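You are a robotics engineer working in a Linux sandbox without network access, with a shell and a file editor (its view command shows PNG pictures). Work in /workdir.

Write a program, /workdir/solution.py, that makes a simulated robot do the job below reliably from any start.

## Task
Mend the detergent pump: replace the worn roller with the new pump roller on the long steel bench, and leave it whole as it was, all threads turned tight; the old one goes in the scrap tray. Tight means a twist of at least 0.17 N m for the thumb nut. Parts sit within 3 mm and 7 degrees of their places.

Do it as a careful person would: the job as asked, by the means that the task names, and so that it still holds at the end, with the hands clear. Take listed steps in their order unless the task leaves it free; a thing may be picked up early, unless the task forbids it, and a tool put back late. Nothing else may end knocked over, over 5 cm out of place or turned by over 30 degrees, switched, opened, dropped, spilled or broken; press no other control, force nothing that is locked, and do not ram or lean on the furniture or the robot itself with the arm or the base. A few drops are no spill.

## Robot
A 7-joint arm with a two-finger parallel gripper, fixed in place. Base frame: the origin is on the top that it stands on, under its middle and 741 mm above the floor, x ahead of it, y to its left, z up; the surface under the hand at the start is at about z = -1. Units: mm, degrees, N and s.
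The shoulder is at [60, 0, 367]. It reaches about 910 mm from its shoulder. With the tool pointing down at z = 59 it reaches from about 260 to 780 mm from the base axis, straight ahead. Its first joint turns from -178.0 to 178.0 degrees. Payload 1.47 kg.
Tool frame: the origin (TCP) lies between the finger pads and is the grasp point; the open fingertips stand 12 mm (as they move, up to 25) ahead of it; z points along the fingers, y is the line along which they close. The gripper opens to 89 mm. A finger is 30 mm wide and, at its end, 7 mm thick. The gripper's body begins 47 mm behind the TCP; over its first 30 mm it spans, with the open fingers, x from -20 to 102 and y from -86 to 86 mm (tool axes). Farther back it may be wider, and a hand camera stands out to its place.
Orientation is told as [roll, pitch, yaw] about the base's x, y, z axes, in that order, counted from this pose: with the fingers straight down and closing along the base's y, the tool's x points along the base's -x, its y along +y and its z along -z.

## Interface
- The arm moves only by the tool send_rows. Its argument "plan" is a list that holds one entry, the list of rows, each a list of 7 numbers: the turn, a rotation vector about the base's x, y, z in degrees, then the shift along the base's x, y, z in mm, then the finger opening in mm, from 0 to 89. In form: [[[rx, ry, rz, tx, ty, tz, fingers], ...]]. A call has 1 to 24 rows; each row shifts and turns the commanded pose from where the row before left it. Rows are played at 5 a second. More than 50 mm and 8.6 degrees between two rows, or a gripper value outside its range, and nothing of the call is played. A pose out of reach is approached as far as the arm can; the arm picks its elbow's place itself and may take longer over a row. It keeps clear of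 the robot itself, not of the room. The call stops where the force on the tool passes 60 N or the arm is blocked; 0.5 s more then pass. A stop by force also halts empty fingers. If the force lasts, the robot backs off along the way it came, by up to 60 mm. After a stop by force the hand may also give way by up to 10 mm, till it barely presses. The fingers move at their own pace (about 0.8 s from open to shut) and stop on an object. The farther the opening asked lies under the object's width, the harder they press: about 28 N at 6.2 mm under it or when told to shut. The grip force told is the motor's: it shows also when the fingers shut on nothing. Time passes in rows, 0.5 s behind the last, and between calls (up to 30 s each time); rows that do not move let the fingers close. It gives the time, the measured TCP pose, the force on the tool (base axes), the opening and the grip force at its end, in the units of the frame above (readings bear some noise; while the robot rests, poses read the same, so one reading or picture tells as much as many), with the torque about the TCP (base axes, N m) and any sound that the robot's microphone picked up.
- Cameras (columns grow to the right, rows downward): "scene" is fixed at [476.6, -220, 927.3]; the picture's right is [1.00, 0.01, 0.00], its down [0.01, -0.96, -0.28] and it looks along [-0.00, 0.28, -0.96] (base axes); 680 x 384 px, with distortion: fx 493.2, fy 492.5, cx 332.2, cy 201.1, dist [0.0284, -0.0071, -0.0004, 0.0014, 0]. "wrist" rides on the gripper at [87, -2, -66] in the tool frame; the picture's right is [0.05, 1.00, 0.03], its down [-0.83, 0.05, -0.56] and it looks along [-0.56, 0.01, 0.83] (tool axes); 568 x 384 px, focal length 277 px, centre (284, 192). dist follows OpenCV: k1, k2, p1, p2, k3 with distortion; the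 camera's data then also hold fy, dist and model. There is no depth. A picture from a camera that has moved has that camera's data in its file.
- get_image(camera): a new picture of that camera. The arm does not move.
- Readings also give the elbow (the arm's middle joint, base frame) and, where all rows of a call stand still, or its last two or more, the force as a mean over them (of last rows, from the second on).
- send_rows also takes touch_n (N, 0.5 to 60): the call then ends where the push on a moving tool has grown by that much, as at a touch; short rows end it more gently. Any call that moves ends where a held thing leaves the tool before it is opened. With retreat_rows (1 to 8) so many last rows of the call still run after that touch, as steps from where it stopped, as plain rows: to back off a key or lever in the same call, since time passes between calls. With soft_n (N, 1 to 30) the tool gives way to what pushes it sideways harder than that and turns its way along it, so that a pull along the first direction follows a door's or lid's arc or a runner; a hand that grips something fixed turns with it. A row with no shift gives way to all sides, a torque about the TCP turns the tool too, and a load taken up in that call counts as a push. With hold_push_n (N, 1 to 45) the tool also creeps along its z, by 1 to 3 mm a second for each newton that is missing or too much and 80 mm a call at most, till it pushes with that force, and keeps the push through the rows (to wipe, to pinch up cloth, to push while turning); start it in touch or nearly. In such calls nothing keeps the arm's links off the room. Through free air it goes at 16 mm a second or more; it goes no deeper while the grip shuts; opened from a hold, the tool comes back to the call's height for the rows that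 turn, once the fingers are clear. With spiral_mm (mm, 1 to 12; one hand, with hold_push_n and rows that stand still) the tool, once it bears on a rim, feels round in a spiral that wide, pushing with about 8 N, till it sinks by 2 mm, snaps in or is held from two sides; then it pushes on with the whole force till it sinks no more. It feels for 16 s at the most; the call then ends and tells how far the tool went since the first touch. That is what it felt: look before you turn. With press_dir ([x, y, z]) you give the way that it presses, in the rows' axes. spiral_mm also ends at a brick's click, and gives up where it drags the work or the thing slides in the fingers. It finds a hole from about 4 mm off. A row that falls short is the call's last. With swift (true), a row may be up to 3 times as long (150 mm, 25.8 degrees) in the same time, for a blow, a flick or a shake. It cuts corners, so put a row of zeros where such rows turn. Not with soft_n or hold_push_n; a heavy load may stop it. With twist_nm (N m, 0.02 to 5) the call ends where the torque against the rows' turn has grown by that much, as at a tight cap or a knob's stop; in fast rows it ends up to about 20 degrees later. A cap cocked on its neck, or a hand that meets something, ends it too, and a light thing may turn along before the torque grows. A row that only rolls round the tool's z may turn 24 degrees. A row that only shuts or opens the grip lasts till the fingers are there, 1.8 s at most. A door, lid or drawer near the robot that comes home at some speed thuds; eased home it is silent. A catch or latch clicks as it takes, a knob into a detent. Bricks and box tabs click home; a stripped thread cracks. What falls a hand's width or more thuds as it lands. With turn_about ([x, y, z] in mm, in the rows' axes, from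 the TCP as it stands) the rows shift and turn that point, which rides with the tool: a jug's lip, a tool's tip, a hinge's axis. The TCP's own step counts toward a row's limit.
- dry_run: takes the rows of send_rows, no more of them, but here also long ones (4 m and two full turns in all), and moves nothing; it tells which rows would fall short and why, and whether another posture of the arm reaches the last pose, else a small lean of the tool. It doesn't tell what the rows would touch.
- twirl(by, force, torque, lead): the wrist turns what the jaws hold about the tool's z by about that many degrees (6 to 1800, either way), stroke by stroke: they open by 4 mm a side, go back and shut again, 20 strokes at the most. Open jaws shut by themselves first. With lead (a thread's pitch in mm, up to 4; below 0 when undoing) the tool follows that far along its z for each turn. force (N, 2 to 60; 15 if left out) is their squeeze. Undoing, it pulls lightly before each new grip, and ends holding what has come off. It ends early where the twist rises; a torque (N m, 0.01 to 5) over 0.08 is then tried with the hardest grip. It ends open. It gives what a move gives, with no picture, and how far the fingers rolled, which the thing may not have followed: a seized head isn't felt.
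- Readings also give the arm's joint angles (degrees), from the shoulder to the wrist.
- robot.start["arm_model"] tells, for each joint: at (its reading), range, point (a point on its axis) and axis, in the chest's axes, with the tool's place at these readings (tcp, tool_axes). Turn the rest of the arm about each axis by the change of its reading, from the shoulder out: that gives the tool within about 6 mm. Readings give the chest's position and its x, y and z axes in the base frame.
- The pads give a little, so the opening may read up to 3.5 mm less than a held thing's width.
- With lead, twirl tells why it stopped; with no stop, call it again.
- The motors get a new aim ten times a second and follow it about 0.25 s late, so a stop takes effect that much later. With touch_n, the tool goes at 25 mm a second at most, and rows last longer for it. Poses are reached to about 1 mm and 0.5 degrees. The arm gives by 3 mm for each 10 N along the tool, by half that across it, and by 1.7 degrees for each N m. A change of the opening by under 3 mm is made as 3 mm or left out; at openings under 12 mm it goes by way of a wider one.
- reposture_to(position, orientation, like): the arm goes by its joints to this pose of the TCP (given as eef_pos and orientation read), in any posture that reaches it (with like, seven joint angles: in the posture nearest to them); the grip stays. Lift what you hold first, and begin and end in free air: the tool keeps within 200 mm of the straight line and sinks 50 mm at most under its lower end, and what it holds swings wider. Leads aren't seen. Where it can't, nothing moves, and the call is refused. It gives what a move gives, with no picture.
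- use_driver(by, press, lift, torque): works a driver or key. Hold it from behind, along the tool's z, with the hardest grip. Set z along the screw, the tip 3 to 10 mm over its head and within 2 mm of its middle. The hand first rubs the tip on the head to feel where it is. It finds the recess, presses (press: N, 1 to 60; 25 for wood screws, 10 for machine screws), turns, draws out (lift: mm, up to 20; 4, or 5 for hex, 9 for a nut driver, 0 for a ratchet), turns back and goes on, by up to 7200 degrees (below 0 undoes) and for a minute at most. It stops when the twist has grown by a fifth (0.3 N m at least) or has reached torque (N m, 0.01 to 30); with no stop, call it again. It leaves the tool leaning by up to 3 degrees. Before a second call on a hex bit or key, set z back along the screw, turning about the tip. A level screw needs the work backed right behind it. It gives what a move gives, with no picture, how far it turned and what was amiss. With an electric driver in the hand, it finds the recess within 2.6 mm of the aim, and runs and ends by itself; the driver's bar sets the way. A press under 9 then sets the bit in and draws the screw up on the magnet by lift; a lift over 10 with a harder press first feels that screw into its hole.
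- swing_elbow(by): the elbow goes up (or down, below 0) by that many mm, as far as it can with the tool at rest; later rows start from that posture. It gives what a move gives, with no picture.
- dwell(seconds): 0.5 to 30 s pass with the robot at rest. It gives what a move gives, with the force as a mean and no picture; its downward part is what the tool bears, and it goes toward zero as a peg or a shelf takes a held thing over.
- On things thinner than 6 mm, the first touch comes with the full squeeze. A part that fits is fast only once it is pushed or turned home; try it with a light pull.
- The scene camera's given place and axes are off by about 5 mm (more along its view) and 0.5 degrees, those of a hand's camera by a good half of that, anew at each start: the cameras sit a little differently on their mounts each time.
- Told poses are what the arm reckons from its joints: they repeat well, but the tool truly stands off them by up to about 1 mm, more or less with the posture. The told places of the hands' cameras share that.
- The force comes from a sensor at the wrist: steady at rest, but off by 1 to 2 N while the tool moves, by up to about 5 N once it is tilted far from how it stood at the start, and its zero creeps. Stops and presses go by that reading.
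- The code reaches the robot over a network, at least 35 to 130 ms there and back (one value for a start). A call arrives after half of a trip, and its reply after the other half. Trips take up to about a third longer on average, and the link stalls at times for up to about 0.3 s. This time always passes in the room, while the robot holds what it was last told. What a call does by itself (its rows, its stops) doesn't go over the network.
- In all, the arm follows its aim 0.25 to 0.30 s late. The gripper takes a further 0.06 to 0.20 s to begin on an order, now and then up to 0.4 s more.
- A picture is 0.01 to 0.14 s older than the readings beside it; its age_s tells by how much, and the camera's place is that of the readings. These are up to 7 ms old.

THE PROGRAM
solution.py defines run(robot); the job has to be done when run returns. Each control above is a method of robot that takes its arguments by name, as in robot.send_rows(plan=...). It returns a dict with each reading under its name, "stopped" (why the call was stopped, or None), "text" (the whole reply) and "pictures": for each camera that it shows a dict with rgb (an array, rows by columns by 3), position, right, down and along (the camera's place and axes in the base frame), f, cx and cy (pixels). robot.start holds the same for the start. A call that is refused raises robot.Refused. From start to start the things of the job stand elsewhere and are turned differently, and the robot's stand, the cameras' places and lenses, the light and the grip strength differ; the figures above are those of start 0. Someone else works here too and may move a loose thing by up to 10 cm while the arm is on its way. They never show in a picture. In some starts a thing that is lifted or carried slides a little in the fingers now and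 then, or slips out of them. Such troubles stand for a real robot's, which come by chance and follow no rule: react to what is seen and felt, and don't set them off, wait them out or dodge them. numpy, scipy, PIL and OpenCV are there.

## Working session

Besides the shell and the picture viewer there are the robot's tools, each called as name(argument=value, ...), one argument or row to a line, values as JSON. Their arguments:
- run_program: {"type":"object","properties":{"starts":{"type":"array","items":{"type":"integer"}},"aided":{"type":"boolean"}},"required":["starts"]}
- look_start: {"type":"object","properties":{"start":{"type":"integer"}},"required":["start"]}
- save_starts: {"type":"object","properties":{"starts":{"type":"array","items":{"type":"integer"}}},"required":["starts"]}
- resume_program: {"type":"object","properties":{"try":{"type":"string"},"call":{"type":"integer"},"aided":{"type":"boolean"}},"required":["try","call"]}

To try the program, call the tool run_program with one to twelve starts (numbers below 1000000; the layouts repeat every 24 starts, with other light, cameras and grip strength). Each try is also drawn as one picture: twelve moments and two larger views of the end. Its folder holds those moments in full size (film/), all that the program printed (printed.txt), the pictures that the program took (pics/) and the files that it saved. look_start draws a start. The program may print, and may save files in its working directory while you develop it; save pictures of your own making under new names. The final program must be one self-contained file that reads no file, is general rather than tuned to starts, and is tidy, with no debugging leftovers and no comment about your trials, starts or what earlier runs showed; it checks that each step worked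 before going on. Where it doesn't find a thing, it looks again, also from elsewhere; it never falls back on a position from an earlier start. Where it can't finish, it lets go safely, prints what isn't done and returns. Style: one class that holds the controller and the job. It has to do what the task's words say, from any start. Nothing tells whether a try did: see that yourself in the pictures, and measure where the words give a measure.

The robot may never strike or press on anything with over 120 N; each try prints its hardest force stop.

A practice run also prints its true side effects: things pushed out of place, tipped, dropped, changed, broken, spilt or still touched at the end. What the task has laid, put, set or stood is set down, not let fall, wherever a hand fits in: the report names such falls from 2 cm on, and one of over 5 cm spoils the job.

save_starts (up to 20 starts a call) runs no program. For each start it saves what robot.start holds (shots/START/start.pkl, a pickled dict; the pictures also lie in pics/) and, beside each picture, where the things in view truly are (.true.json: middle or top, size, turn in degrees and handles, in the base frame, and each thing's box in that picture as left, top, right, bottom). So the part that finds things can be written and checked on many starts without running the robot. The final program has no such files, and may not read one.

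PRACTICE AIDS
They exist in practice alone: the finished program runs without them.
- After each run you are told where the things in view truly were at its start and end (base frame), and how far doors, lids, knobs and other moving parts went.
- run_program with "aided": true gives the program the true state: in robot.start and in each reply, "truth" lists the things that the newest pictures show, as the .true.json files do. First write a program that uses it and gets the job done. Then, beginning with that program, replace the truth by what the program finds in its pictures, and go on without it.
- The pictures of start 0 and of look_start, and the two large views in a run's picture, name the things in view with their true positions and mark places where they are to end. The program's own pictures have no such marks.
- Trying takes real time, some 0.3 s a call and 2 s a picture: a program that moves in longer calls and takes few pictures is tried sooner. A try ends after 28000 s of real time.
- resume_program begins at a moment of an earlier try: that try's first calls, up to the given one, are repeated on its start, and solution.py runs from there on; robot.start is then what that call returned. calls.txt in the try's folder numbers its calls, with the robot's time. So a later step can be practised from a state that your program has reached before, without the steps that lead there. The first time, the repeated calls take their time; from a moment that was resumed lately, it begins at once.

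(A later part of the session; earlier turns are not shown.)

```bash
cd /workdir && md5sum solution.py /tmp/solution_060.py && wc -l dev/p*.py && cat dev/p9_job.py
```

```text
efaab20da07b85a20d60afe6689ff887  solution.py
efaab20da07b85a20d60afe6689ff887  /tmp/solution_060.py
   53 dev/p0_head.py
  131 dev/p1_camera.py
  140 dev/p2_edges.py
  172 dev/p3_models.py
   85 dev/p4_find.py
   53 dev/p5_map.py
  183 dev/p6_arm.py
  113 dev/p7_pump.py
  181 dev/p8_room.py
  672 dev/p9_job.py
 1783 total

    # ------------------------------------------------------------ finding loose things

    def see_tray(self, views, centre):
        """Searches the pictures for the scrap tray, at a place and round it."""
        def scene(x):
            top = np.append(x[:2], self.origin[2] + TRAY_HEIGHT)
            return [(view, placed(tray_outline, view, top, rz(x[2]), x[3])) for view in views[::-3]]

        places = [*colour_spots(views, "red", np.append(centre[:2], self.origin[2] + 20), 330, 42)[:3], centre]
        fits = [fit(scene, [*place[:2], yaw, 1], [8, 8, 15, 0.02], (20, 14, 9, 6, 3, 2))
                for place in places for yaw in range(0, 180, 30)]
        x, shares = max(fits, key=lambda found: np.mean(found[1]) - 4 * abs(found[0][3] - 1))
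        log('tray', x, np.array(shares))
        if agreed(shares) <= 0.6:
            return False
        self.tray = np.append(x[:2], self.origin[2] + TRAY_FLOOR), x[2]
        self.chart()
        return True

    def fit_part(self, part, views, top, spans):
        """Fits a part near a place: how well the pictures bear it out, its top and its yaw."""
        def scene(x):
            return [(view, placed(part.outline, view, x[:3], rz(x[3]), self.scale)) for view in views]

        spread = [5, 5, 1e-3, max(part.period / 40, 1e-3)]
        turns = part.period * np.arange(-0.5, 0.5, 1 / 24) if part.period else [0]
        x, shares = max((fit(scene, [*top, part.yaw + turn], spread, spans) for turn in turns),
                        key=lambda found: sum(found[1]))
        return agreed(shares), x[:3], x[3]

    def fit_tilted(self, part, views, top):
        """Fits a part near a place at any height and tilt: how well the pictures bear it out, its top, yaw and axis."""
        def axes(x):
            return rotation([*x[3:5], 0]) @ rz(x[5])

        def scene(x):
            return [(view, placed(part.outline, view, x[:3], axes(x), self.scale)) for view in views]

        def best(guesses):
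            return max((fit(scene, guess, [5, 5, 8, 8, 8, 8], (6, 4, 2)) for guess in guesses),
                       key=lambda found: sum(found[1]))

        x = np.array([*top, 0, 0, part.yaw])
        for _ in range(2):
            x, _ = best([*x[:3], *tilt * rz(way)[0, :2], x[5]] for tilt in (10, 25, 40) for way in range(0, 360, 45))
            x, shares = best([*x[:5], x[5] + turn] for turn in range(0, part.period, 10))
        return agreed(shares), x[:3], x[5], axes(x)[:, 2]

    def occupied(self, part, place):
        """Whether some other part is known to be there."""
        tops = [other.top if other.where == "bench" else self.on_pump(other.seat) for other in self.parts
                if other is not part and (other.where == "bench" or other.where == "pump" and other.seat is not None)]
        pins = [pin_place(angle, ROLLER_TOP) for angle in PIN_ANGLES]
        tops += [self.on_pump(pin) for pin in pins if part.seat is None or apart(pin, part.seat) > 1]
        return any(np.linalg.norm(top - place) < 12 for top in tops)

    def match_part(self, part, views, foot):
        """The pose of the part that best explains what is seen over a place: share, top, yaw and that pose.

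        What looks like a toppled part but showed there before the work began is something else.
        """
        found = [(*self.fit_part(pose, views, foot + pose.height * self.scale * UP, (5, 3, 2)), pose)
                 for pose in (part, *part.falls)]
        share, top, _, pose = best = max(found, key=lambda trial: trial[0])
        if pose is not part and share > SEEN and self.first_views:
            if self.fit_part(pose, self.first_views, top, (3, 2))[0] > 0.35:
                return found[0]
        log('see', part.name, foot, [round(float(f[0]), 2) for f in found])
        return best

    def see_part(self, part, views, centre, half):
        """Searches the pictures for a part that stands or lies on the bench or on the pump."""
        best = (0.0,)
        for level in (0.0, BASE_HIGH[2], KNOB_TOP - KNOB_HEIGHT)[:3 if part.falls else 1]:
            middle = np.append(centre[:2], self.origin[2] + (level + part.height) * self.scale)
            for spot in colour_spots(views, part.colour, middle, half, part.radius)[:12]:
                floor = self.floor_under(spot)
                if best[0] < 0.8 and abs(floor - level) < 10 and not self.occupied(part, spot):
                    trial = self.match_part(part, views, np.append(spot[:2], self.origin[2] + floor))
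                    best = max(best, trial, key=lambda found: found[0])
        if best[0] < SEEN:
            return False
        self.note_seen(part, *best[1:])
        log('seen', part.name, part.where, part.top, part.yaw)
        self.relief[self.cells_near(part.top, part.radius + 12) & (self.relief < 60)] = BARE
        self.chart()
        return True

    def see_tilted(self, part, views, centre):
        """Searches the pictures for a wide part that has landed askew on something."""
        if part.falls or len(views) < 3:
            return False
        lumps = colour_lumps(views, part.colour, np.append(centre[:2], self.origin[2]), 160, part.radius)
        for top in [lump + 8 * UP for lump in lumps if not self.occupied(part, lump + 8 * UP)][:4]:
            share, *pose = self.fit_tilted(part, views, top)
            log('tilted', part.name, top, share, *pose)
            if share > SEEN_TILTED:
                part.where, part.top, part.yaw, part.axis = "tilted", *pose
                return True
        return False

    @staticmethod
    def note_seen(part, top, yaw, pose):
        part.where, part.top, part.yaw, part.fall = "bench" if pose is part else "toppled", top, yaw, pose

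    def search(self, seen, centre, name):
        """Looks round a place from above, from ever more sides, until seen(views) holds."""
        views = []
        for turn, distance in ((0, -30), (70, 0), (-70, 0), (-130, 120), (-50, 150), (50, 150), (130, 120)):
            heading = azimuth(centre) + turn
            self.fly(centre + rz(heading) @ [distance, 0, 0], heading)
            views.append(self.look())
            if (len(views) > 1 and seen(views[-2:])) or (len(views) > 2 and seen(views[-4:])):
                return
        raise RuntimeError(f"the {name} was not found")

    def on_seat(self, part):
        """Looks whether a part is on its seat."""
        view = self.over_seat(part)
        home = self.on_pump(part.seat + part.proud * UP)
        share, top, yaw = self.fit_part(part, [view], home, (5, 3, 2))
        log('in place', part.name, share, top - home, yaw - self.yaw)
        askew = wrap(yaw - self.yaw, part.period) if part.period else 0.0
        return share > 0.5 and apart(top, home) < 2.5 and abs(askew) <= 5

    def locate(self, part):
        """Finds a part that is lost, on its seat if it was last near it, and stands it up if it is not upright."""
        def seen(views):
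            return self.see_part(part, views, centre, 280) or self.see_tilted(part, views, centre)

        for _ in range(6):
            if part.where == "toppled":
                self.turn_up(part)
            elif part.where == "tilted":
                self.set_level(part)
            if part.where != "lost":
                return
            centre, part.top = self.origin if part.top is None else part.top, None
            if apart(centre, self.on_pump(part.seat)) < 12 and self.on_seat(part):
                part.where = "pump"
            else:
                self.search(seen, centre, part.name)
        raise RuntimeError(f"the {part.name} could not be stood up")

    def find_worn_seat(self):
        """Tells the worn roller from the white ones by its colour."""
        for heading in (0, -50, 50):
            self.travel(self.on_pump(rz(heading) @ [-35, 0, NUT_TOP + 35]), self.yaw + heading)
            view = self.look()
            if not self.follow_pump(view):
                self.find_pump()
                continue
            seats = [pin_place(angle, ROLLER_TOP) for angle in PIN_ANGLES]
            rings = [rim(self.on_pump(seat), 6.8, LIGHT, 0)[:, :3] for seat in seats]
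            blues = np.array([np.median(sample(view["rgb"], project(view, ring))[:, 2]) for ring in rings])
            if blues.min() < 0.6 * np.median(blues):
                self.worn.seat = self.new.seat = seats[blues.argmin()]
                return
        raise RuntimeError("no roller looks worn")

    # ------------------------------------------------------------ taking a part

    def grip_point(self, part):
        """Where a gripped part's top lies in the tool frame."""
        return np.array([part.aside, 0.0, fingertip(2 * part.radius) - part.depth * self.scale])

    def gape(self, part):
        return 2 * part.radius * self.scale + 11

    def holds(self, part, leeway=4.0):
        return abs(self.reading["opening"] - 2 * part.radius * self.scale) < leeway

    def held_top(self):
        return self.position + self.axes @ self.offset

    def grip(self, part, leeway=4.0):
        self.play(self.rest(1, 0.0))
        if not self.holds(part, leeway):
            part.where = "lost"
            self.play(self.rest(1, self.gape(part)))
            raise RuntimeError(f"the fingers did not close on the {part.name}")

    def over_seat(self, part, heading=None):
        """Hovers over a part's seat, clear of the studs, and looks where the pump is."""
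        hang = part.height * self.scale + self.offset[2] + 18 if self.held else 37
        for _ in range(2):
            above = self.on_pump([*part.seat[:2], max(STUD_TOP, part.seat[2] + part.proud)]) + hang * UP
            self.travel(above, self.yaw if heading is None else heading, self.tilt if self.held else 0.0)
            view = self.look()
            if self.follow_pump(view):
                return view
            self.find_pump()
            self.chart()
        raise RuntimeError("the pump could not be made out")

    def plan_grasp(self, part):
        """The heading and lean at which to take a part off the bench; the cover is moved if it is in the way."""
        def pose(aside, *without):
            part.aside = aside
            self.chart([part, *without])
            return self.best_pose(part.top, self.grip_point(part), part.yaw if part.period else self.yaw,
                                  shunned=part.tried, opening=self.gape(part))

        room = pose(0)[0]
        if room < 0 and self.cover.where == "bench" and pose(0, self.cover)[0] > room + 3:
            self.take(self.cover)
            self.park(self.cover)
        room, _, *grasp = pose(0)
        if room < (2 if part.tried else -6):
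            room, _, *grasp = pose(max(ASIDES, key=lambda aside: min(pose(aside)[0], 3) - 0.3 * abs(aside)))
        if room < -15:
            raise RuntimeError(f"the hand cannot get to the {part.name}")
        return grasp

    def over_part(self, part):
        """Hovers over a part on the bench, turned so that the hand has room; true if it stands there."""
        heading, lean = self.plan_grasp(part)
        part.tried.append(heading)
        self.jaws = self.gape(part) + 16
        hovers = part.top - tool_axes(heading, lean) @ self.grip_point(part) + np.outer(np.arange(26, 110, 8), UP)
        self.travel(hovers[np.minimum(self.clearance(hovers, heading, lean), 4).argmax()], heading, lean)
        view, poses = self.look(), [part] + [fall for fall in part.falls if fall.tip == 180]
        share, *seen = max(((*self.fit_part(pose, [view], part.top, (9, 5, 3, 2)), pose) for pose in poses),
                           key=lambda found: found[0])
        log('over', part.name, share, seen[0] - part.top, seen[1] - part.yaw)
        part.where = "lost"
        if share > 0.5:
            self.note_seen(part, *seen)
        return part.where == "bench"

    def close_in(self, part):
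        """Brings the open fingers round a part."""
        for _ in range(3):
            self.locate(part)
            if part.where == "pump":
                self.jaws = self.gape(part) + 16
                self.over_seat(part)
                part.top, part.yaw = self.on_pump(part.seat + part.proud * UP), self.yaw
            elif not self.over_part(part):
                continue
            self.play(self.rest(1, self.gape(part)))
            self.approach(self.grip_point(part), part.top, (17, 5, 0))
            return
        raise RuntimeError(f"the {part.name} could not be made out")

    def note_grip(self, part, slant=0.0):
        self.held, part.where, part.proud, part.spot, part.tried = part, "hand", 0.0, None, []
        self.offset = self.axes.T @ (part.top - self.position) * [1, 0, 1]
        self.tilt, self.twist = self.lean - slant, part.yaw - self.heading
        self.chart()
        self.check_grip(self.look())

    def check_grip(self, view):
        """Sees how the held part sits in the fingers, where it may have slid; true if that is clear."""
        def scene(x):
            axes = self.axes @ tool_axes(0, x[3]).T @ rz(x[4])
            return [(view, placed(self.held.outline, view, self.position + self.axes @ x[:3], axes, self.scale))]

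        if not self.holds(self.held):
            raise RuntimeError(f"the {self.held.name} is no longer held")
        guess = np.array([*self.offset, self.tilt, self.twist])
        spread = np.array([2, 1, 1e-3, 1e-3, 3 if self.held.period else 1e-3])
        x, (share,) = fit(scene, guess, spread, (5, 3, 2))
        slid, (other,) = max((fit(scene, guess + [0, 0, drop, tilt, 0], spread + [2, 0, 4, 6, 0], (10, 6, 3, 2))
                              for drop in (0, 3, 6, 9, -3) for tilt in (0, -8, 8, -18, 18)), key=lambda found: found[1])
        log('grip', self.held.name, guess[:4], share, x - guess, other, slid - guess)
        shifted = share <= 0.5 or slid[2] > guess[2] + 0.8 or np.abs(slid - guess)[3:].max() > 4
        if shifted and other > share + (0.02 if abs(x[0] - guess[0]) > 1.5 else 0.15):
            x, share = slid, other
            log('SLID')
        if share > 0.5:
            self.offset, self.tilt, self.twist = x[:3], x[3], x[4]
        return share > 0.5

    def take(self, part):
        self.close_in(part)
        self.grip(part)
        lift = part.entry + 5 if part.where == "pump" else 10
        self.note_grip(part)
        if self.play(self.line(lift * UP, 2.5), touch_n=30.0):
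            raise RuntimeError(f"the {part.name} did not come up")

    # ------------------------------------------------------------ standing a fallen part up

    def plan_pinch(self, part, middle):
        """The heading and lean for a toppled part: leaning back over its top, else square to it, else askew."""
< truncated lines 302-370 >
...oom, 20) - 25 * abs(across) - 5 * ahead - 0.3 * abs(part.aside)
                    poses.append((merit, part.aside, heading, lean))
        if not poses:
            raise RuntimeError(f"the hand cannot get to the tilted {part.name}")
        _, part.aside, *grasp = max(poses)
        return grasp

    def set_level(self, part):
        """Lifts a tilted part off what it rests on, and parks it."""
        part.where, self.jaws = "lost", self.gape(part)
        self.clear_spots()
        heading, lean = self.plan_level(part)
        part.tried.append(heading)
        log('level', heading - azimuth(part.top), lean, part.aside, part.axis @ rz(heading))
        self.travel(part.top + 42 * UP - tool_axes(heading, lean) @ self.grip_point(part), heading, lean)
        self.approach(self.grip_point(part), part.top, (17, 7))
        self.lower(7)
        self.grip(part)
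        self.note_grip(part, lean)
        if self.play(self.line(45 * unit(part.axis + UP), 2.5), touch_n=10.0):
            raise RuntimeError(f"the {part.name} did not come up")
        self.park(part, 12.0)

    # ------------------------------------------------------------ putting a part

    def height_over(self, top):
        """How high over that place the held part's top is."""
        if self.held_top()[2] > top[2] + 1.0 or not self.holds(self.held):
            self.check_grip(self.look())
        log('seat', self.held.name, self.held_top() - top)
        return self.held_top()[2] - top[2]

    def note_release(self, where):
        part, self.held = self.held, None
        part.where, part.top, part.yaw = where, self.held_top(), self.heading + self.twist
        part.spot, part.aside = None, 0.0
        self.play(self.rest(1, self.gape(part)))
        self.chart()

    def let_go(self, where):
        self.note_release(where)
        self.go(self.aim + 32 * UP, step=12.0)

    def set_down(self, top, heading, lean):
        """Lowers the held part until it bears on something; tells how high over that place its top is then."""
        self.travel(top + 42 * UP - tool_axes(heading, lean) @ self.offset, heading, lean)
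        if not (self.lower(32, step=4.6) or self.lower(22)):
            raise RuntimeError(f"the {self.held.name} found nothing to stand on")
        return self.height_over(top)

    def park(self, part, leeway=3.5):
        self.reserve(part)
        top, yaw = part.spot
        if self.set_down(top, yaw - self.twist, self.tilt) > leeway and self.check_grip(self.look()):
            if abs(self.tilt - self.lean) < 3:
                self.relief[self.cells_near(top, 20)] = 30
            raise RuntimeError(f"the {part.name} did not come to stand")
        self.let_go("bench")

    def look_at_tray(self):
        """Looks into the scrap tray, after finding it anew if it is not where it was."""
        for _ in range(4):
            if self.tray is None:
                self.search(lambda views: self.see_tray(views, self.origin), self.origin, "scrap tray")
            middle = self.tray[0]
            place, sideways = within_reach(middle + 200 * UP), (-110, -90, -70, 70, 90, 110)
            self.travel(place, self.best_pose(place, 0 * UP, azimuth(middle), leans=[0], turns=sideways)[2])
            view = self.look()
            if not self.see_tray([view], middle):
                self.tray = None
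            elif apart(self.tray[0], middle) < 12:
                return view
        raise RuntimeError("the scrap tray could not be made out")

    def in_tray(self, part):
        view = self.look_at_tray()
        log('in tray', [spot - self.tray[0] for spot in colour_spots([view], part.colour, self.tray[0] + 15 * UP, 36, part.radius)])
        return bool(colour_spots([view], part.colour, self.tray[0] + 15 * UP, 36, part.radius))

    def seat_heading(self, part):
        """The heading at which the held part is most easily seated: the way round it was, if that is as good."""
        home = self.on_pump(part.seat)

        def ease(heading):
            strain = abs(wrap(heading - self.easy_heading(home))) > WRIST_RANGE
            return min(self.clearance(home + 70 * UP, heading, self.tilt, load=False)[0], 8) - 100 * strain

        turns = np.arange(0, 360, part.period) - self.twist if part.period else (0, -30, 30, -60, 60)
        return max((self.yaw + turn for turn in turns), key=ease)

    def offer(self, part):
        """Lowers the held part over its seat until it bears, after a new grip if it would go in another way round."""
        if part.period and abs(wrap(self.seat_heading(part) + self.twist - self.yaw)) > 1:
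            self.park(part)
            self.take(part)
        if not self.check_grip(self.over_seat(part, self.seat_heading(part))):
            raise RuntimeError(f"the {part.name} could not be made out in the fingers")
        askew = wrap(bearing(self.axes[:, 1]) + 90 + self.twist - self.yaw, part.period) if part.period else 0.0
        self.go(heading=self.heading - askew, lean=self.tilt)
        entry = part.entry * self.scale
        self.approach(self.offset, self.on_pump(part.seat), (entry + 14, entry + 8, entry + 5))
        self.lower(entry + 10)

    def feel_top(self, part):
        """Touches a part on the pump with shut fingers; true if it is down on its seat."""
        self.play(self.rest(1, 0.0))
        top = self.on_pump(part.seat)
        self.go(top + (fingertip(0) + part.entry + 6) * UP, lean=0.0)
        self.lower(part.entry + 12)
        height = self.position[2] - fingertip(0) - top[2]
        log('top', part.name, height)
        self.go(self.aim + 25 * UP, step=12.0)
        return -3.5 < height < 1.2

    # ------------------------------------------------------------ the thumb nuts

    def follow_nut(self, nut):
        """Shifts the pump's place so that the gripped nut lies midway between the fingers."""
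        across = self.axes[:, 1] * [1, 1, 0]
        self.origin = self.origin + across * (across @ (self.position - self.on_pump(nut.seat)))

    def regrip(self, nut, heading):
        """Opens, swings back to that heading and grips the nut again, true to its stud."""
        def miss():
            return self.on_pump(nut.seat) + nut.proud * UP - self.position - self.axes @ self.grip_point(nut)

        if self.holds(nut):
            self.follow_nut(nut)
        self.jaws = self.gape(nut) - 2
        if self.play(self.rest() + self.roll(self.turn_to(self.aim, heading), (miss() + self.position - self.aim)[2])):
            raise RuntimeError("the hand could not swing back")
        if np.linalg.norm(miss()) > 0.8:
            self.go(self.aim + 0.8 * miss(), lean=0.0)
        self.grip(nut)
        self.follow_nut(nut)

    def unscrew(self, nut):
        """Turns a nut until a light pull takes it off. The first stroke presses the pump down to hold it."""
        self.close_in(nut)
        low, high = self.free_arc(self.aim)
        for stroke in range(int(360 * (THREAD / PITCH + 5) / (high - low))):
            self.regrip(nut, low)
            rise = min(PITCH * (high - low) / 360, THREAD + 0.8 - nut.proud)
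            rows = self.roll(high - low, rise) if stroke else (
                self.line(-PRESS * UP, 2.0) + self.roll(40, step=8.0) + self.roll(high - low - 40, PRESS + rise))
            if self.play(rows):
                raise RuntimeError("a thumb nut does not turn")
            nut.proud += rise
            if nut.proud > THREAD - 2.0 and not self.tug(7):
                log('off after', stroke + 1, nut.proud)
                nut.top = self.position + self.axes @ self.grip_point(nut)
                self.note_grip(nut)
                return
        raise RuntimeError("a thumb nut does not come off")

    def start_thread(self, nut):
        """Sets the held nut on its stud and turns it until its thread holds it against a light pull."""
        if abs(self.tilt) > 3 or nut.aside:
            self.park(nut)
            self.take(nut)
        self.offer(nut)
        for attempt in range(3):
            log('seat', nut.name, self.held_top() - self.on_pump(nut.seat))
            if attempt == 2:
                self.feel_in()
            self.play(self.roll(-40, -0.6, 20.0))
            if self.tug(4):
                self.follow_nut(nut)
                nut.proud = THREAD - 0.5
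                self.let_go("pump")
                return
            self.play(self.roll(40))
            self.lower(16)
        raise RuntimeError("a thumb nut did not catch its thread")

    def tighten(self, nut, heading):
        """Turns a nut on slowly, pressing the pump down; true once it resists with the twist TIGHT."""
        self.regrip(nut, heading)
        self.play(self.line(-PRESS * UP, 2.0) + self.rest(2))
        twists = [0.0]
        while len(twists) < 16 and np.mean(twists[-2:]) < TIGHT:
            self.play(self.roll(-3.0, step=1.5))
            twists.append(self.reading["ft_torque"][2])
        log('tighten', np.array(twists), self.reading['wrist_force'])
        self.play(self.line(PRESS * UP, 4.0))
        return np.mean(twists[-2:]) >= TIGHT

    def run_down(self, nut):
        """Turns a nut down its thread, slowly where its seat is near, and tightens it."""
        self.close_in(nut)
        low, high = self.free_arc(self.aim)
        for stroke in range(int(360 * (THREAD / PITCH + 5) / (high - low))):
            self.regrip(nut, high)
            feed = min(PITCH * (high - low) / 360, nut.proud)
            nut.proud -= feed
            press, step = (PRESS, 11.0) if nut.proud < 1.1 else (0.7, 23.5)
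            self.play(self.line(-press * UP, 2.0))
            if self.play(self.roll(low - high, -feed, step), twist_nm=0.08):
                log('twist stop after', (stroke + 1) * (high - low) + self.turn_to(self.aim, low))
                if self.tighten(nut, (high + low) / 2 + 25):
                    self.play(self.rest(1, self.gape(nut)))
                    self.go(self.aim + 25 * UP, step=12.0)
                    return
        raise RuntimeError("a thumb nut does not get tight")

    # ------------------------------------------------------------ the job's steps

    def set_aside(self, part):
        self.locate(part)
        if part.where != "bench":
            if part.spot is None:
                self.share_bench()
            (self.unscrew if part.where == "pump" and part.name == "thumb nut" else self.take)(part)
            self.park(part)

    def scrap(self, part):
        if part.where not in ("lost", "tray") or not self.in_tray(part):
            self.take(part)
            self.look_at_tray()
            tops = ground_grid(self.tray[0], 7, 7, self.tray[0][2] + part.height * self.scale).reshape(-1, 3)
            if self.set_down(*self.best_pose(tops, self.offset, azimuth(tops[0]), opening=self.gape(part))[1:]) > 12:
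                raise RuntimeError(f"the {part.name} did not get down into the tray")
            self.let_go("lost")
            if not self.in_tray(part):
                raise RuntimeError(f"the {part.name} does not show in the tray")
        part.where = "tray"

    def refit(self, part):
        self.take(part)
        self.offer(part)
        home = self.on_pump(part.seat)
        if self.height_over(home) > 1.5:
            self.lower(part.entry + 10, touch=7.0)
        if self.height_over(home) > 1.5:
            self.feel_in()
            if self.height_over(home) > 2.5:
                raise RuntimeError(f"the {part.name} did not go into its place")
            self.origin = self.origin + (self.held_top() - home) * [1, 1, 0]
        self.let_go("pump")
        if not self.on_seat(part) or (part.period and not self.feel_top(part)):
            raise RuntimeError(f"the {part.name} is not in its place")

    def fasten(self, nut):
        self.locate(nut)
        if nut.where != "pump":
            self.take(nut)
            self.start_thread(nut)
        self.run_down(nut)
        if not self.feel_top(nut):
            raise RuntimeError("a thumb nut is not down on the cover")
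        nut.proud = 0.0

    def recover(self):
        """Gets the hand empty and clear after a mishap, and notes a part that has left it."""
        self.play(self.rest(2))
        part = self.held
        if part and not self.holds(part):
            self.note_release("lost")
        elif not part and not self.jaws and self.reading["opening"] > 5:
            self.lower(self.aim[2], step=4.6)
            self.play(self.rest(1, min(self.reading["opening"] + 10, 89)))
        caught = self.aim[2] < 200 and self.play(self.line(35 * UP, 2.5), touch_n=5.0)
        if caught and self.held and self.holds(part):
            part.proud = min(self.held_top()[2] - self.on_pump(part.seat)[2], part.entry)
            self.let_go("pump")
        log_lost(self, part)
        if self.held:
            self.park(part)

    def persist(self, step, *parts):
        """Does a step, starting it afresh after each mishap; tells the last one if it never works."""
        trouble = None
        for _ in range(TRIES):
            try:
                if trouble:
                    self.recover()
                step(*parts)
                return None
            except (RuntimeError, self.robot.Refused) as mishap:
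                trouble = str(mishap)
                log('MISHAP', step.__name__, trouble[:110], self.position, self.reading['opening'])
        return trouble

    def withdraw(self):
        """Takes the hand up and away, after setting down whatever it still holds."""
        if self.held:
            self.lower(self.aim[2], step=4.6)
            self.let_go("lost")
        self.fly(self.aim, self.heading)

    def run(self):
        first, second = self.nuts
        steps = [("find the pump", self.survey),
                 ("take off the first thumb nut", self.set_aside, first),
                 ("take off the second thumb nut", self.set_aside, second),
                 ("take off the cover", self.set_aside, self.cover),
                 ("take off the retainer", self.set_aside, self.retainer),
                 ("find the worn roller", self.find_worn_seat),
                 ("put the worn roller in the scrap tray", self.scrap, self.worn),
                 ("fit the new roller", self.refit, self.new),
                 ("refit the retainer", self.refit, self.retainer),
                 ("refit the cover", self.refit, self.cover),
                 ("fasten the second thumb nut", self.fasten, second),
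                 ("fasten the first thumb nut", self.fasten, first)]
        for done, (_, *step) in enumerate(steps):
            trouble = self.persist(*step)
            if trouble:
                print(f"Stopped, as {trouble}. Not done: {', '.join(left[0] for left in steps[done:])}.")
                self.persist(self.recover)
                break
        trouble = self.persist(self.withdraw)
        if trouble:
            print(f"The hand is not clear, as {trouble}.")


def run(robot):
    PumpRepair(robot).run()
```

```bash
cd /workdir && cat dev/p7_pump.py
```

```text
    # ------------------------------------------------------------ the pump

    def on_pump(self, point):
        return self.origin + self.scale * rz(self.yaw) @ np.asarray(point, float)

    def pump_models(self):
        """Outlines of the pump and of the parts that show on it now."""
        models = [base_outline]
        models += [moved(nut_outline, nut.seat + nut.proud * UP) for nut in self.nuts if nut.where == "pump"]
        if self.cover.where == "pump":
            return models + [moved(knob_outline, self.cover.seat)]
        if self.retainer.where == "pump":
            return models + [posts_outline, moved(retainer_outline, self.retainer.seat)]
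        seats = [pin_place(angle, ROLLER_TOP) for angle in PIN_ANGLES]
        return models + [posts_outline] + [moved(roller_outline, seat) for seat in seats
                                           if "pump" in (self.worn.where, self.new.where)
                                           or apart(seat, self.worn.seat) > 1]

    def fit_pump(self, view, spans=(6, 4, 2, 2)):
        """Fits the pump near where it was: how well the picture bears it out, its origin, yaw and size."""
        def scene(x):
            return [(view, np.vstack([placed(model, view, x[:3], rz(x[3]), x[4]) for model in models]))]

        if self.held:
            view = hide(view, [np.vstack([rim(self.held_top() - drop * UP, self.held.radius + 1, LIGHT, 0)[:, :3]
                                          for drop in (0, min(self.held.height, ROLLER_HEIGHT))])])
        models, known = self.pump_models(), self.room is not None
        spread = [10, 10, 0.01, 5, 1e-4] if known else [10, 10, 5, 5, 0.03]
        x, (share,) = fit(scene, [*self.origin, self.yaw, self.scale], spread, spans)
        log('pump', share, x[:2], x[3])
        return share, x[:3], x[3], x[4]

    def follow_pump(self, view):
        share, *pose = max(self.fit_pump(view), self.fit_pump(view, (20, 14, 8, 4, 2, 2)), key=lambda found: found[0])
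        if share > 0.45:
            self.origin, self.yaw, self.scale = pose
        return share > 0.45

    def calibrate(self, views, spans, knob_top=None):
        """Fits the closed pump's place and size and the hand camera's mounting error."""
        def scene(x):
            models = [base_outline, moved(knob_outline, self.cover.seat),
                      *(moved(nut_outline, nut.seat + proud * UP) for nut, proud in zip(self.nuts, x[5:7]))]
            return [(view, placed(model, view, x[:3] - x[4] * KNOB_TOP * UP, rz(x[3]), x[4]))
                    for view in (corrected(v, x[7:]) for v in views) for model in models]

        guess = np.array([*self.on_pump(KNOB_TOP * UP), self.yaw, self.scale, 0.7, 0.7, *self.fix])
        prior = np.array([*guess[:2], BENCH_GUESS + KNOB_TOP, self.yaw, 1.0, 0.7, 0.7, *np.zeros(6)])
        spread = np.array([10, 10, 6, 5, 0.03, 0.8, 0.8, 2, 2, 4, 0.3, 0.3, 0.3])
        if knob_top is not None:
            guess[7:10] += views[0]["axes"] @ UP * (knob_top - guess[2])
            guess[2], prior[2], spread[2] = knob_top, knob_top, 0.01
        x, shares = fit(scene, guess, spread, spans, prior)
        log('views', np.reshape(shares, (len(views), -1)).mean(1))
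        if np.mean(shares) < 0.57:
            raise RuntimeError("the pictures of the pump do not agree")
        self.origin, self.yaw, self.scale, self.fix = x[:3] - x[4] * KNOB_TOP * UP, x[3], x[4], x[7:]
        self.nuts[0].proud, self.nuts[1].proud = x[5:7]
        log('closed', float(np.mean(shares)), self.origin, self.yaw, str(round(self.scale, 4)), self.fix, x[5:7])

    def spot_pump(self, place):
        """Looks at a place from above; true if the pump is there."""
        self.fly(place, azimuth(place))
        view, before, trials = self.look(), (self.origin, self.yaw), []
        for _, origin, yaw in pump_candidates(view, self.aim, 330)[:2]:
            for flip in (0, 180):
                self.origin = origin if before[0] is None else np.append(origin[:2], before[0][2])
                self.yaw = yaw + flip
                trials.append(self.fit_pump(view, (10, 8, 5, 3, 2)))
        self.origin, self.yaw = before
        share, *pose = max(trials, key=lambda trial: trial[0], default=(0,))
        if share > 0.5:
            self.origin, self.yaw, self.scale = pose
        return share > 0.5

    def find_pump(self):
        for swing in (0, 40, 80, -40, -80):
            places = [origin for _, origin, _ in pump_candidates(self.overview(), (0, 0), 800)[:2]]
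            if any(self.spot_pump(place) for place in places + [rz(swing) @ [600, 0, 0]]):
                return
        raise RuntimeError("the pump was not found")

    def survey(self):
        """Measures the pump from all sides and by touch, and maps what stands around it."""
        self.jaws, self.room = 89.0, None
        self.find_pump()
        far, near, middle = [], [], self.on_pump([0, -60, 0])
        for turn, distance in ((-20, 0), (-70, 20), (-135, 40), (-130, 170), (-95, 160), (-55, 170), (-15, 150),
                               (25, 160), (65, 150), (105, 130), (135, 150), (125, -20), (70, -20)):
            heading = azimuth(middle) + turn
            self.fly(middle + rz(heading) @ [distance, 0, 0], heading, SURVEY_HEIGHT)
            far.append(self.look())
        self.calibrate(far[::2], (24, 16, 12, 8, 6, 4, 2))
        self.map_bench(far)
        above = self.on_pump((NUT_TOP + 45) * UP)
        for heading in np.linspace(*self.free_arc(above), 4)[::-1]:
            self.travel(above, heading)
            near.append(self.look())
        self.calibrate(near + far[::4], (6, 4, 2))
        self.jaws = 0.0
        self.go(self.on_pump(KNOB_TOP * UP) + 42 * UP, self.yaw)
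        if not self.lower(34, 2.5, 1.5):
            raise RuntimeError("the cover's knob was not felt where it was seen")
        knob_top = self.position[2] - fingertip(0)
        self.rise(self.aim[2] + 30)
        self.calibrate(near + far[::4], (3, 2, 2), knob_top)
        far = [corrected(view, self.fix) for view in far]
        self.see_tray(far, self.origin)
        self.see_part(self.new, far, self.origin, 330)
        self.first_views = far
        self.share_bench()
        np.savez_compressed('map.npz', h=self.heights, yaw=self.yaw)
```

```bash
cd /workdir && cat dev/p0_head.py dev/p6_arm.py; sed -n 1,172p dev/p3_models.py
```

```text
"""Replaces the worn roller of the detergent pump.

The pump is opened (thumb nuts, cover, retainer), the worn roller goes to the scrap tray, the
new one onto its pin, and the pump is closed and tightened. Parts are found by fitting their
outlines to the hand camera's pictures. Units: mm, degrees, N, N m.
"""
from contextlib import suppress
from itertools import product
from types import SimpleNamespace

import cv2
import numpy as np
from scipy import ndimage
from scipy.spatial.transform import Rotation as Rot

UP = np.array([0.0, 0.0, 1.0])
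FINGERS_DOWN = np.diag([-1.0, 1.0, -1.0])
LIGHT, BLUE, FAINT = 0, 1, 2

# The pump at its nominal size, from the bench under its rotor; x runs through the studs.
BASE_LOW, BASE_HIGH = (-74.6, -63.0, -10.0), (74.6, 55.4, 43.0)
NOZZLE_X, NOZZLE_Y, NOZZLE_RADIUS, NOZZLE_TOP = 52.0, -71.0, 8.0, 27.0
WELL_RADIUS, WELL_TOP = 39.6, 53.3
STUD_X, STUD_TOP, PITCH, THREAD = 59.6, 100.5, 1.0, 5.8
POST_RADIUS, POST_TOP = 7.6, 88.8
PIN_CIRCLE, PIN_ANGLES, PIN_TOP = 23.1, (90.0, 210.0, 330.0), 75.5
ROLLER_TOP, ROLLER_RADIUS, ROLLER_HEIGHT, ROLLER_BORE = 69.1, 9.6, 23.0, 3.15
HUB_TOP, HUB_RADIUS, HUB_HEIGHT, RETAINER_HEIGHT, EYE_RADIUS, EYE_BORE = 85.6, 7.5, 12.55, 16.5, 7.1, 3.45
KNOB_TOP, KNOB_RADIUS, KNOB_HEIGHT = 110.1, 9.5, 16.0
COVER_RADIUS, COVER_HEIGHT, EAR_RADIUS, EAR_BORE = 47.4, 67.8, 10.7, 3.85
NUT_TOP, NUT_RADIUS, NUT_HEAD, NUT_HEIGHT, NUT_BORE, NUT_COLLAR = 113.3, 12.3, 12.9, 19.5, 3.3, 8.0
NUT_RESTS = (90.0, NUT_RADIUS), (58.0, 13.8)
TRAY_HALF, TRAY_HEIGHT, TRAY_FLOOR = (40.0, 45.0), 28.0, 4.0

# The arm: the wrist lies inward of the TCP and behind it, and keeps within a span of the shoulder.
SHOULDER = np.array([60.0, 0.0, 367.0])
WRIST_INWARD, WRIST_BEHIND, WRIST_FOLDED, WRIST_SPAN = 76.0, 247.0, 170.0, 628.0
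NEAREST, WIDEST_SWING, WRIST_RANGE = 270.0, 97.0, 145.0
# The forearm joins the wrist from the right. Discs (inward, right, up) cover both, with room for their sway.
WRIST_DISCS, WRIST_RADIUS = ((-6, -18, -52), (0, 46, -54), (84, 30, -17)), 58.0

BENCH_GUESS = -5.0                      # the bench's height until it is measured
HIGH, SURVEY_HEIGHT = 335.0, 400.0      # heights of the TCP for crossing the bench and for mapping it
LEANS = (*range(0, 33, 4), -8, -16)     # leans of the tool for a grasp, the preferred first
ASIDES = (0, 8, -8, 12, -12)            # spots of the pads for a grasp, from their middle to their edges
LEAN_BACK, LEAN_OUT = -25.0, 45.0       # leans at which a toppled part is best taken and set down
CELL, BARE = 3.0, -100.0                # the map's cell size, and its height for an empty cell
LEVELS = np.arange(-10.0, 300.0, 10.0)  # heights over the bench at which the room is charted
SEEN, SEEN_TILTED = 0.65, 0.73          # the share of an outline that has to show in a search
PRESS = 3.8                             # how far the hand bears down on a nut to keep the pump still
TIGHT = 0.26                            # 0.17 N m and a margin for the sensor's noise
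TRIES = 4                               # attempts at each step



class PumpRepair:
    """The arm's controller and the job."""

    def __init__(self, robot):
        self.robot = robot
        self.reading = robot.start
        self.aim, self.aim_axes = self.position, self.axes
        self.jaws = float(robot.start["opening"])
        self.fix, self.tare = np.zeros(6), np.zeros(3)
        self.origin, self.yaw, self.scale = None, 0.0, 1.0
        self.grid = self.relief = self.room = self.tray = self.held = None
        self.first_views = []
        self.offset, self.tilt, self.twist = np.zeros(3), 0.0, 0.0
        self.nuts, self.cover, self.retainer = [make_nut(STUD_X), make_nut(-STUD_X)], make_cover(), make_retainer()
        self.worn, self.new = make_roller("worn roller", "brown"), make_roller("new roller", "white")
        self.new.where = "lost"
        self.parts = [self.cover, self.retainer, *self.nuts, self.worn, self.new]

    # ------------------------------------------------------------ readings and motion

    @property
    def position(self):
        return np.array(self.reading["eef_pos"], float)

    @property
    def axes(self):
        return Rot.from_euler("xyz", self.reading["orientation"], degrees=True).as_matrix() @ FINGERS_DOWN

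    @property
    def heading(self):
        return bearing(self.aim_axes[:, 1]) + 90

    @property
    def lean(self):
        return float(np.degrees(np.arcsin(self.aim_axes[2, 0])))

    def easy_heading(self, place):
        """The heading at which the last joint would be in the middle of its range there."""
        return self.heading + self.reading["joint angles"][6] + wrap(azimuth(place) - azimuth(self.position))

    def turn_to(self, place, heading):
        """The turn to that heading which keeps the last joint within its range."""
        easy = self.easy_heading(place)
        return easy + wrap(heading - easy) - self.heading

    def play(self, rows, **options):
        """Plays rows of (turn, shift, opening) and tells why they were stopped, if they were."""
        rows = np.array(rows, float)
        rows[:, :6] = np.diff(np.round(np.cumsum(rows[:, :6], 0), 1), axis=0, prepend=0)
        for part in np.array_split(rows, (len(rows) + 23) // 24):
            self.reading = self.robot.send_rows(plan=[part.tolist()], **options)
            self.jaws = float(part[-1, 6])
            travel = part[:, 3:6].sum(0)
            trace(self, part, options)
            if "blocked" in str(self.reading["stopped"]):
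                self.note_block()
                raise RuntimeError("the arm was blocked")
            if self.reading["stopped"] or "hold_push_n" in options:
                if "touch_n" in options and not part[:, :3].any():
                    self.aim = self.aim + unit(travel) * (unit(travel) @ (self.position - self.aim))
                else:
                    self.aim, self.aim_axes = self.position, self.axes
                return self.reading["stopped"]
            self.aim = self.aim + travel
            for turn in part[:, :3]:
                self.aim_axes = rotation(turn) @ self.aim_axes
            if "touch_n" in options and np.linalg.norm(self.position - self.aim) > 12:
                self.aim, self.aim_axes = self.position, self.axes
                raise RuntimeError("the arm did not get where it should")
        return None

    def rest(self, count=1, opening=None):
        return [[0, 0, 0, 0, 0, 0, self.jaws if opening is None else opening]] * count

    def line(self, shift, step):
        count = max(1, int(np.ceil(np.linalg.norm(shift) / step)))
        return [[0, 0, 0, *(np.asarray(shift) / count), self.jaws]] * count

    def roll(self, angle, rise=0.0, step=23.5):
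        """Rows that roll the tool about its own axis, anticlockwise from above."""
        count = max(1, int(np.ceil(abs(angle) / step)))
        back = -self.aim_axes[:, 2]
        return [[*(back * angle / count), *(back * rise / count), self.jaws]] * count

    def go(self, place=None, heading=None, lean=None, step=35.0):
        """Moves through free air in a straight line, and once more if that ends off the mark."""
        place = self.aim if place is None else np.array(place, float)
        heading = self.heading if heading is None else heading
        goal = tool_axes(heading, self.lean if lean is None else lean)
        for _ in range(2):
            turn, shift = self.turn_to(place, heading), place - self.aim
            tip = Rot.from_matrix((rz(turn) @ self.aim_axes).T @ goal).as_rotvec(degrees=True)
            count = 1 + int(max(np.linalg.norm(shift) / step, np.hypot(turn, np.linalg.norm(tip)) / 8.0))
            stages = [rz(turn * t) @ self.aim_axes @ rotation(tip * t) for t in np.linspace(0, 1, count + 1)]
            stopped = self.play([[*Rot.from_matrix(b @ a.T).as_rotvec(degrees=True), *(shift / count), self.jaws]
                                 for a, b in zip(stages, stages[1:])])
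            if stopped:
                raise RuntimeError(f"a move was {stopped}")
            if np.linalg.norm(self.position - place) > 2.5:
                self.play(self.rest(2))
            if np.linalg.norm(self.position - place) <= 2.5:
                return
            self.aim, self.aim_axes = self.position, self.axes
        if np.linalg.norm(self.position - place) > 6:
            raise RuntimeError("the arm did not get where it should")

    def rise(self, height, stretch=10.0):
        """Goes straight up, drawing in and righting the tool as far as the reach calls for that."""
        above = np.array([*self.aim[:2], height])
        if height > self.aim[2] + 1:
            place = above if reaches(above, self.heading, self.lean, stretch) else within_reach(above)
            self.go(place, lean=self.lean if reaches(place, self.heading, self.lean, stretch) else 0.0)

    def raise_elbow(self):
        """Brings the arm back into an upright plane if its elbow has swung aside and there is a way."""
        _, shoulder, swivel, elbow, _, wrist, roll = self.reading["joint angles"]
        if abs(swivel) > 40:
            with suppress(self.robot.Refused):
                self.reading = self.robot.reposture_to(
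                    position=self.reading["eef_pos"], orientation=self.reading["orientation"],
                    like=[azimuth(self.position), shoulder, 0.0, elbow, 0.0, wrist, roll])
                self.aim, self.aim_axes = self.position, self.axes
                trace(self, None, None)
            log('REPOSTURE', swivel, self.reading["joint angles"])

    def fly(self, place, heading, height=HIGH):
        """Goes round the base above everything on the bench, as near to the place as is easy."""
        goal = within_reach(np.array([*place[:2], height]))
        self.rise(HIGH, 1.0)
        self.raise_elbow()
        start, swing = azimuth(self.aim), azimuth(goal) - azimuth(self.aim)
        radii = apart(self.aim, SHOULDER), apart(goal, SHOULDER)
        legs = int(abs(swing) // 35) + 1 + (abs(start) > WIDEST_SWING + 1)
        for leg in range(1, legs):
            radius = np.interp(leg, (0, legs), radii)
            self.go(SHOULDER + rz(start + swing * leg / legs) @ [radius, 0, height - SHOULDER[2]],
                    self.heading + swing / legs, step=48.0)
        self.go(goal, heading, 0.0, step=48.0)

    def approach(self, point, target, heights, touch=6.0):
        """Brings a point of the tool down over a target in legs that each undo the last one's error."""
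        for height in heights:
            shift = target + height * UP - (self.position + self.axes @ point)
            if self.play(self.line(shift, 5.0), touch_n=touch):
                raise RuntimeError("something is in the way")
        self.tare = self.reading["wrist_force"]

    def lower(self, depth, touch=3.0, step=1.2):
        """Goes down until something bears the tool; true if it does."""
        return bool(self.play(self.line(-depth * UP, step), touch_n=touch))

    def tug(self, height):
        """Pulls up lightly; true if something holds the tool back."""
        for _ in range(3):
            start = self.position[2]
            if not self.play(self.line(height * UP, 0.7), touch_n=3.0):
                break
            if self.position[2] < start + 0.5:
                return True
        return False

    def feel_in(self):
        """Presses down and feels round for a hole, then gives way to whatever force is left."""
        self.play(self.rest(2), hold_push_n=6.0, spiral_mm=4.0, press_dir=[0, 0, -1])
        for _ in range(4):
            force = np.subtract(self.reading["wrist_force"], self.tare)
            if np.linalg.norm(force) > 2.5:
                self.play(self.line(0.5 * force, 3.0))
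                self.aim = self.position

    def look(self):
        self.play(self.rest())
        reply = self.robot.get_image(camera="wrist")
        trace(self, None, None)
        log_truth(self, reply)
        fingers = self.position + finger_blocks(self.reading["opening"]) @ self.axes.T
        return hide(make_view(reply["pictures"]["wrist"], self.fix), fingers)

    def overview(self):
        trace(self, None, None)
        return make_view(self.robot.get_image(camera="scene")["pictures"]["scene"])


# ---------------------------------------------------------------- the things' outlines
# A loose part has its origin in the middle of its top face.

def moved(model, origin):
    def outline(eye):
        rows = model(eye - origin)
        rows[:, :3] += origin
        return rows
    return outline


def pin_place(angle, z):
    return rz(angle) @ np.array([PIN_CIRCLE, 0.0, z])


def base_outline(eye):
    rows = slab(BASE_LOW, BASE_HIGH, 4.2, eye, BLUE, 1)
    rows[rows[:, 2] < 8, 11] = 0
    return np.vstack([rows, rim(WELL_TOP * UP, WELL_RADIUS, BLUE, -1)])


def posts_outline(eye):
    return np.vstack([flanks(np.array([x, 0, POST_TOP - 2]), POST_RADIUS, 42, eye, LIGHT, -1, 8)
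                      for x in (-STUD_X, STUD_X)])


def nut_outline(eye):
    return np.vstack([drum(NUT_RADIUS, NUT_HEAD, 0.95, eye, LIGHT, -1), rim(0 * UP, NUT_BORE, LIGHT, -1, 16)])


def knob_outline(eye):
    return drum(KNOB_RADIUS, KNOB_HEIGHT - 1, 0.0, eye, LIGHT, -1)


def cover_outline(eye):
    rows = [knob_outline(eye), rim(-KNOB_HEIGHT * UP, COVER_RADIUS, FAINT, 0)]
    for x in (-STUD_X, STUD_X):
        middle = np.array([x, 0.0, -KNOB_HEIGHT])
        ear = rim(middle, EAR_RADIUS, FAINT, 0)
        ear[:, 11] = np.hypot(ear[:, 0], ear[:, 1]) > COVER_RADIUS + 5
        hole = rim(middle, EAR_BORE, FAINT, 0, 16)
        rows += [ear, hole]
    return np.vstack(rows)


def retainer_outline(eye):
    rows = [drum(HUB_RADIUS, HUB_HEIGHT, 0.8, eye, BLUE, -1, foot=False)]
    for angle in PIN_ANGLES:
        middle = pin_place(angle, -HUB_HEIGHT)
        ring = rim(middle, EYE_RADIUS, BLUE, -1, 24)
        ring[:, 11] = ring[:, 6:8] @ unit(middle[:2]) > -0.7
        near = np.sum((eye - ring[:, :3]) * ring[:, 6:9], 1) > 0
        ring[near, 2] -= 2.65
        rows += [ring, rim(middle, EYE_BORE, BLUE, 1, 12)]
    return np.vstack(rows)


def roller_outline(eye):
    return np.vstack([drum(ROLLER_RADIUS, ROLLER_HEIGHT - 1.3, 0.1, eye, LIGHT, 0),
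                      rim(0 * UP, ROLLER_BORE, LIGHT, -1, 16)])


def upturned_nut_outline(eye):
    step = NUT_HEIGHT - NUT_HEAD
    head = moved(lambda at: drum(NUT_RADIUS, NUT_HEAD, 0.95, at, LIGHT, -1), -step * UP)
    return np.vstack([head(eye), drum(NUT_COLLAR, step, 0.5, eye, FAINT, 0), rim(0 * UP, NUT_BORE, LIGHT, -1, 16)])


def lying_outline(drums, polarity, tip):
    """A stack of cylinders (radius, from, to), the uppermost first, tipped over towards x by that angle."""
    axes = rotation([0, tip, 0])

    def outline(eye):
        eye, rows = axes.T @ eye, []
        for index, (radius, low, high) in enumerate(drums):
            rows.append(flanks(high * UP, radius, high - low, eye, LIGHT, polarity, int((high - low) / 2)))
            for end, way in ((low, -1), (high, 1))[:1 if index else 2]:
                ring = rim((end - 0.3 * way) * UP, radius - 0.5, LIGHT, polarity)
                ring[:, 11] = (np.sum((eye - ring[:, :3]) * ring[:, 6:9], 1) > 0) != (way * (eye[2] - end) > 0)
                ring[:, 8] = way
                rows.append(ring)
        rows = np.vstack(rows)
        rows[:, :9] = (rows[:, :9].reshape(-1, 3) @ axes.T).reshape(-1, 9)
        return rows
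    return outline


def tray_outline(eye):
    rows = []
    for turn in range(4):
        outward, along = rz(90 * turn).T[:2]
        places = TRAY_HALF[turn % 2] * outward + np.outer(np.linspace(-30, 30, 14), along)
        rows.append(edge_rows(places, along, outward, BLUE, -1, (eye - places) @ outward < 0.25 * eye[2]))
    return np.vstack(rows)


def fingertip(opening):
    """How far the fingertips stand ahead of the TCP."""
    return float(np.interp(opening, (0, 18, 30, 45, 65, 89), (24.3, 24.9, 24.6, 23.2, 19.5, 12.0)))


def pinch_point(lean, aside=0.0):
    """The spot of the pads that comes lowest at that lean, or one that far aside, in the tool frame."""
    return np.array([aside or -0.28 * lean, 0.0, 18.0])


def finger_blocks(opening):
    """The corners of the fingers and their knuckles, in the tool frame."""
    tip, inner = fingertip(opening), opening / 2
    blocks = (((15.5, inner, inner + 8, tip + 1), (15.5, inner, inner + 15, tip - 45)),
              ((16, inner + 8, inner + 26, tip - 38), (20, 14, inner + 45, -70)))
    return np.array([[(sx * x, side * y, z) for x, *ys, z in block for y in ys for sx in (-1, 1)]
                     for block in blocks for side in (-1, 1)])


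def hand_discs(opening):
    """The hand's underside as level discs: x, y, z in the tool frame, and radius."""
    half, tip = opening / 2, fingertip(opening)
    finger = np.array([(-8, half + 3, tip, 8), (8, half + 3, tip, 8), (0, half + 2, 0, 16),
                       (0, half + 18, -15, 18), (0, half + 26, -45, 22)])
    body = [(0, 0, -47, 28), (0, 0, -75, 45), (0, 0, -130, 52), (-38, 0, -88, 22),
            (45, 0, -50, 22), (85, 0, -47, 24), (108, 0, -60, 24)]
    return np.vstack([finger, finger * [1, -1, 1, 1], body])


def make_fall(outline, height, tip, period):
    """A way in which a part lies when it is tipped over by that angle, its outline's origin that high.

    leans are the grips from which the hand can turn it back so far that it settles nearer to upright.
    """
    leans = [lean for lean in (LEAN_BACK, -16, -8, 0) if LEAN_OUT - lean >= min(tip, 90) * 2 / 3]
    return SimpleNamespace(outline=outline, height=height, tip=tip, period=period, leans=leans, yaw=0.0)


def make_part(name, outline, colour, radius, height, seat, entry, depth=13.0, period=0, discs=(), falls=()):
    """A loose part. It meets its pins at the height entry over its seat.

    It is gripped that deep, and aside from the middle of the pads where room is short.
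    where is "pump" (proud of its seat by that much), "hand", "bench", "tray", "toppled", "tilted" or "lost".
    """
    return SimpleNamespace(
        name=name, outline=outline, colour=colour, radius=radius, height=height, seat=seat, entry=entry,
        depth=depth, period=period, discs=np.array([(0, 0, radius), *discs], float), falls=falls,
        where="pump", proud=0.0, aside=0.0, top=None, yaw=0.0, axis=UP, fall=None, spot=None, tried=[])


def make_nut(x):
    half = NUT_HEAD / 2
    drums = (NUT_RADIUS, -half, half), (NUT_COLLAR, half - NUT_HEIGHT, -half)
    falls = [make_fall(lying_outline(drums, -1, tip), height, tip, 360) for tip, height in NUT_RESTS]
    falls.append(make_fall(upturned_nut_outline, NUT_HEIGHT, 180, 0))
    return make_part("thumb nut", nut_outline, "black", NUT_RADIUS, NUT_HEIGHT, np.array([x, 0, NUT_TOP]),
                     STUD_TOP + NUT_HEIGHT - NUT_TOP, falls=falls)


def make_roller(name, colour):
    lying = lying_outline([(ROLLER_RADIUS, -ROLLER_HEIGHT / 2, ROLLER_HEIGHT / 2)], 0, 90)
    return make_part(name, roller_outline, colour, ROLLER_RADIUS, ROLLER_HEIGHT, None,
                     PIN_TOP + ROLLER_HEIGHT - ROLLER_TOP, falls=[make_fall(lying, ROLLER_RADIUS, 90, 180)])


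def make_cover():
    return make_part("cover", cover_outline, "black", KNOB_RADIUS, COVER_HEIGHT, KNOB_TOP * UP, STUD_TOP - POST_TOP,
                     period=180, discs=[(0, 0, COVER_RADIUS), (STUD_X, 0, EAR_RADIUS), (-STUD_X, 0, EAR_RADIUS)])


def make_retainer():
    eyes = [(*pin_place(angle, 0)[:2], EYE_RADIUS) for angle in PIN_ANGLES]
    return make_part("retainer", retainer_outline, "orange", HUB_RADIUS, RETAINER_HEIGHT, HUB_TOP * UP,
                     PIN_TOP - ROLLER_TOP, depth=10.0, period=120, discs=eyes)
```

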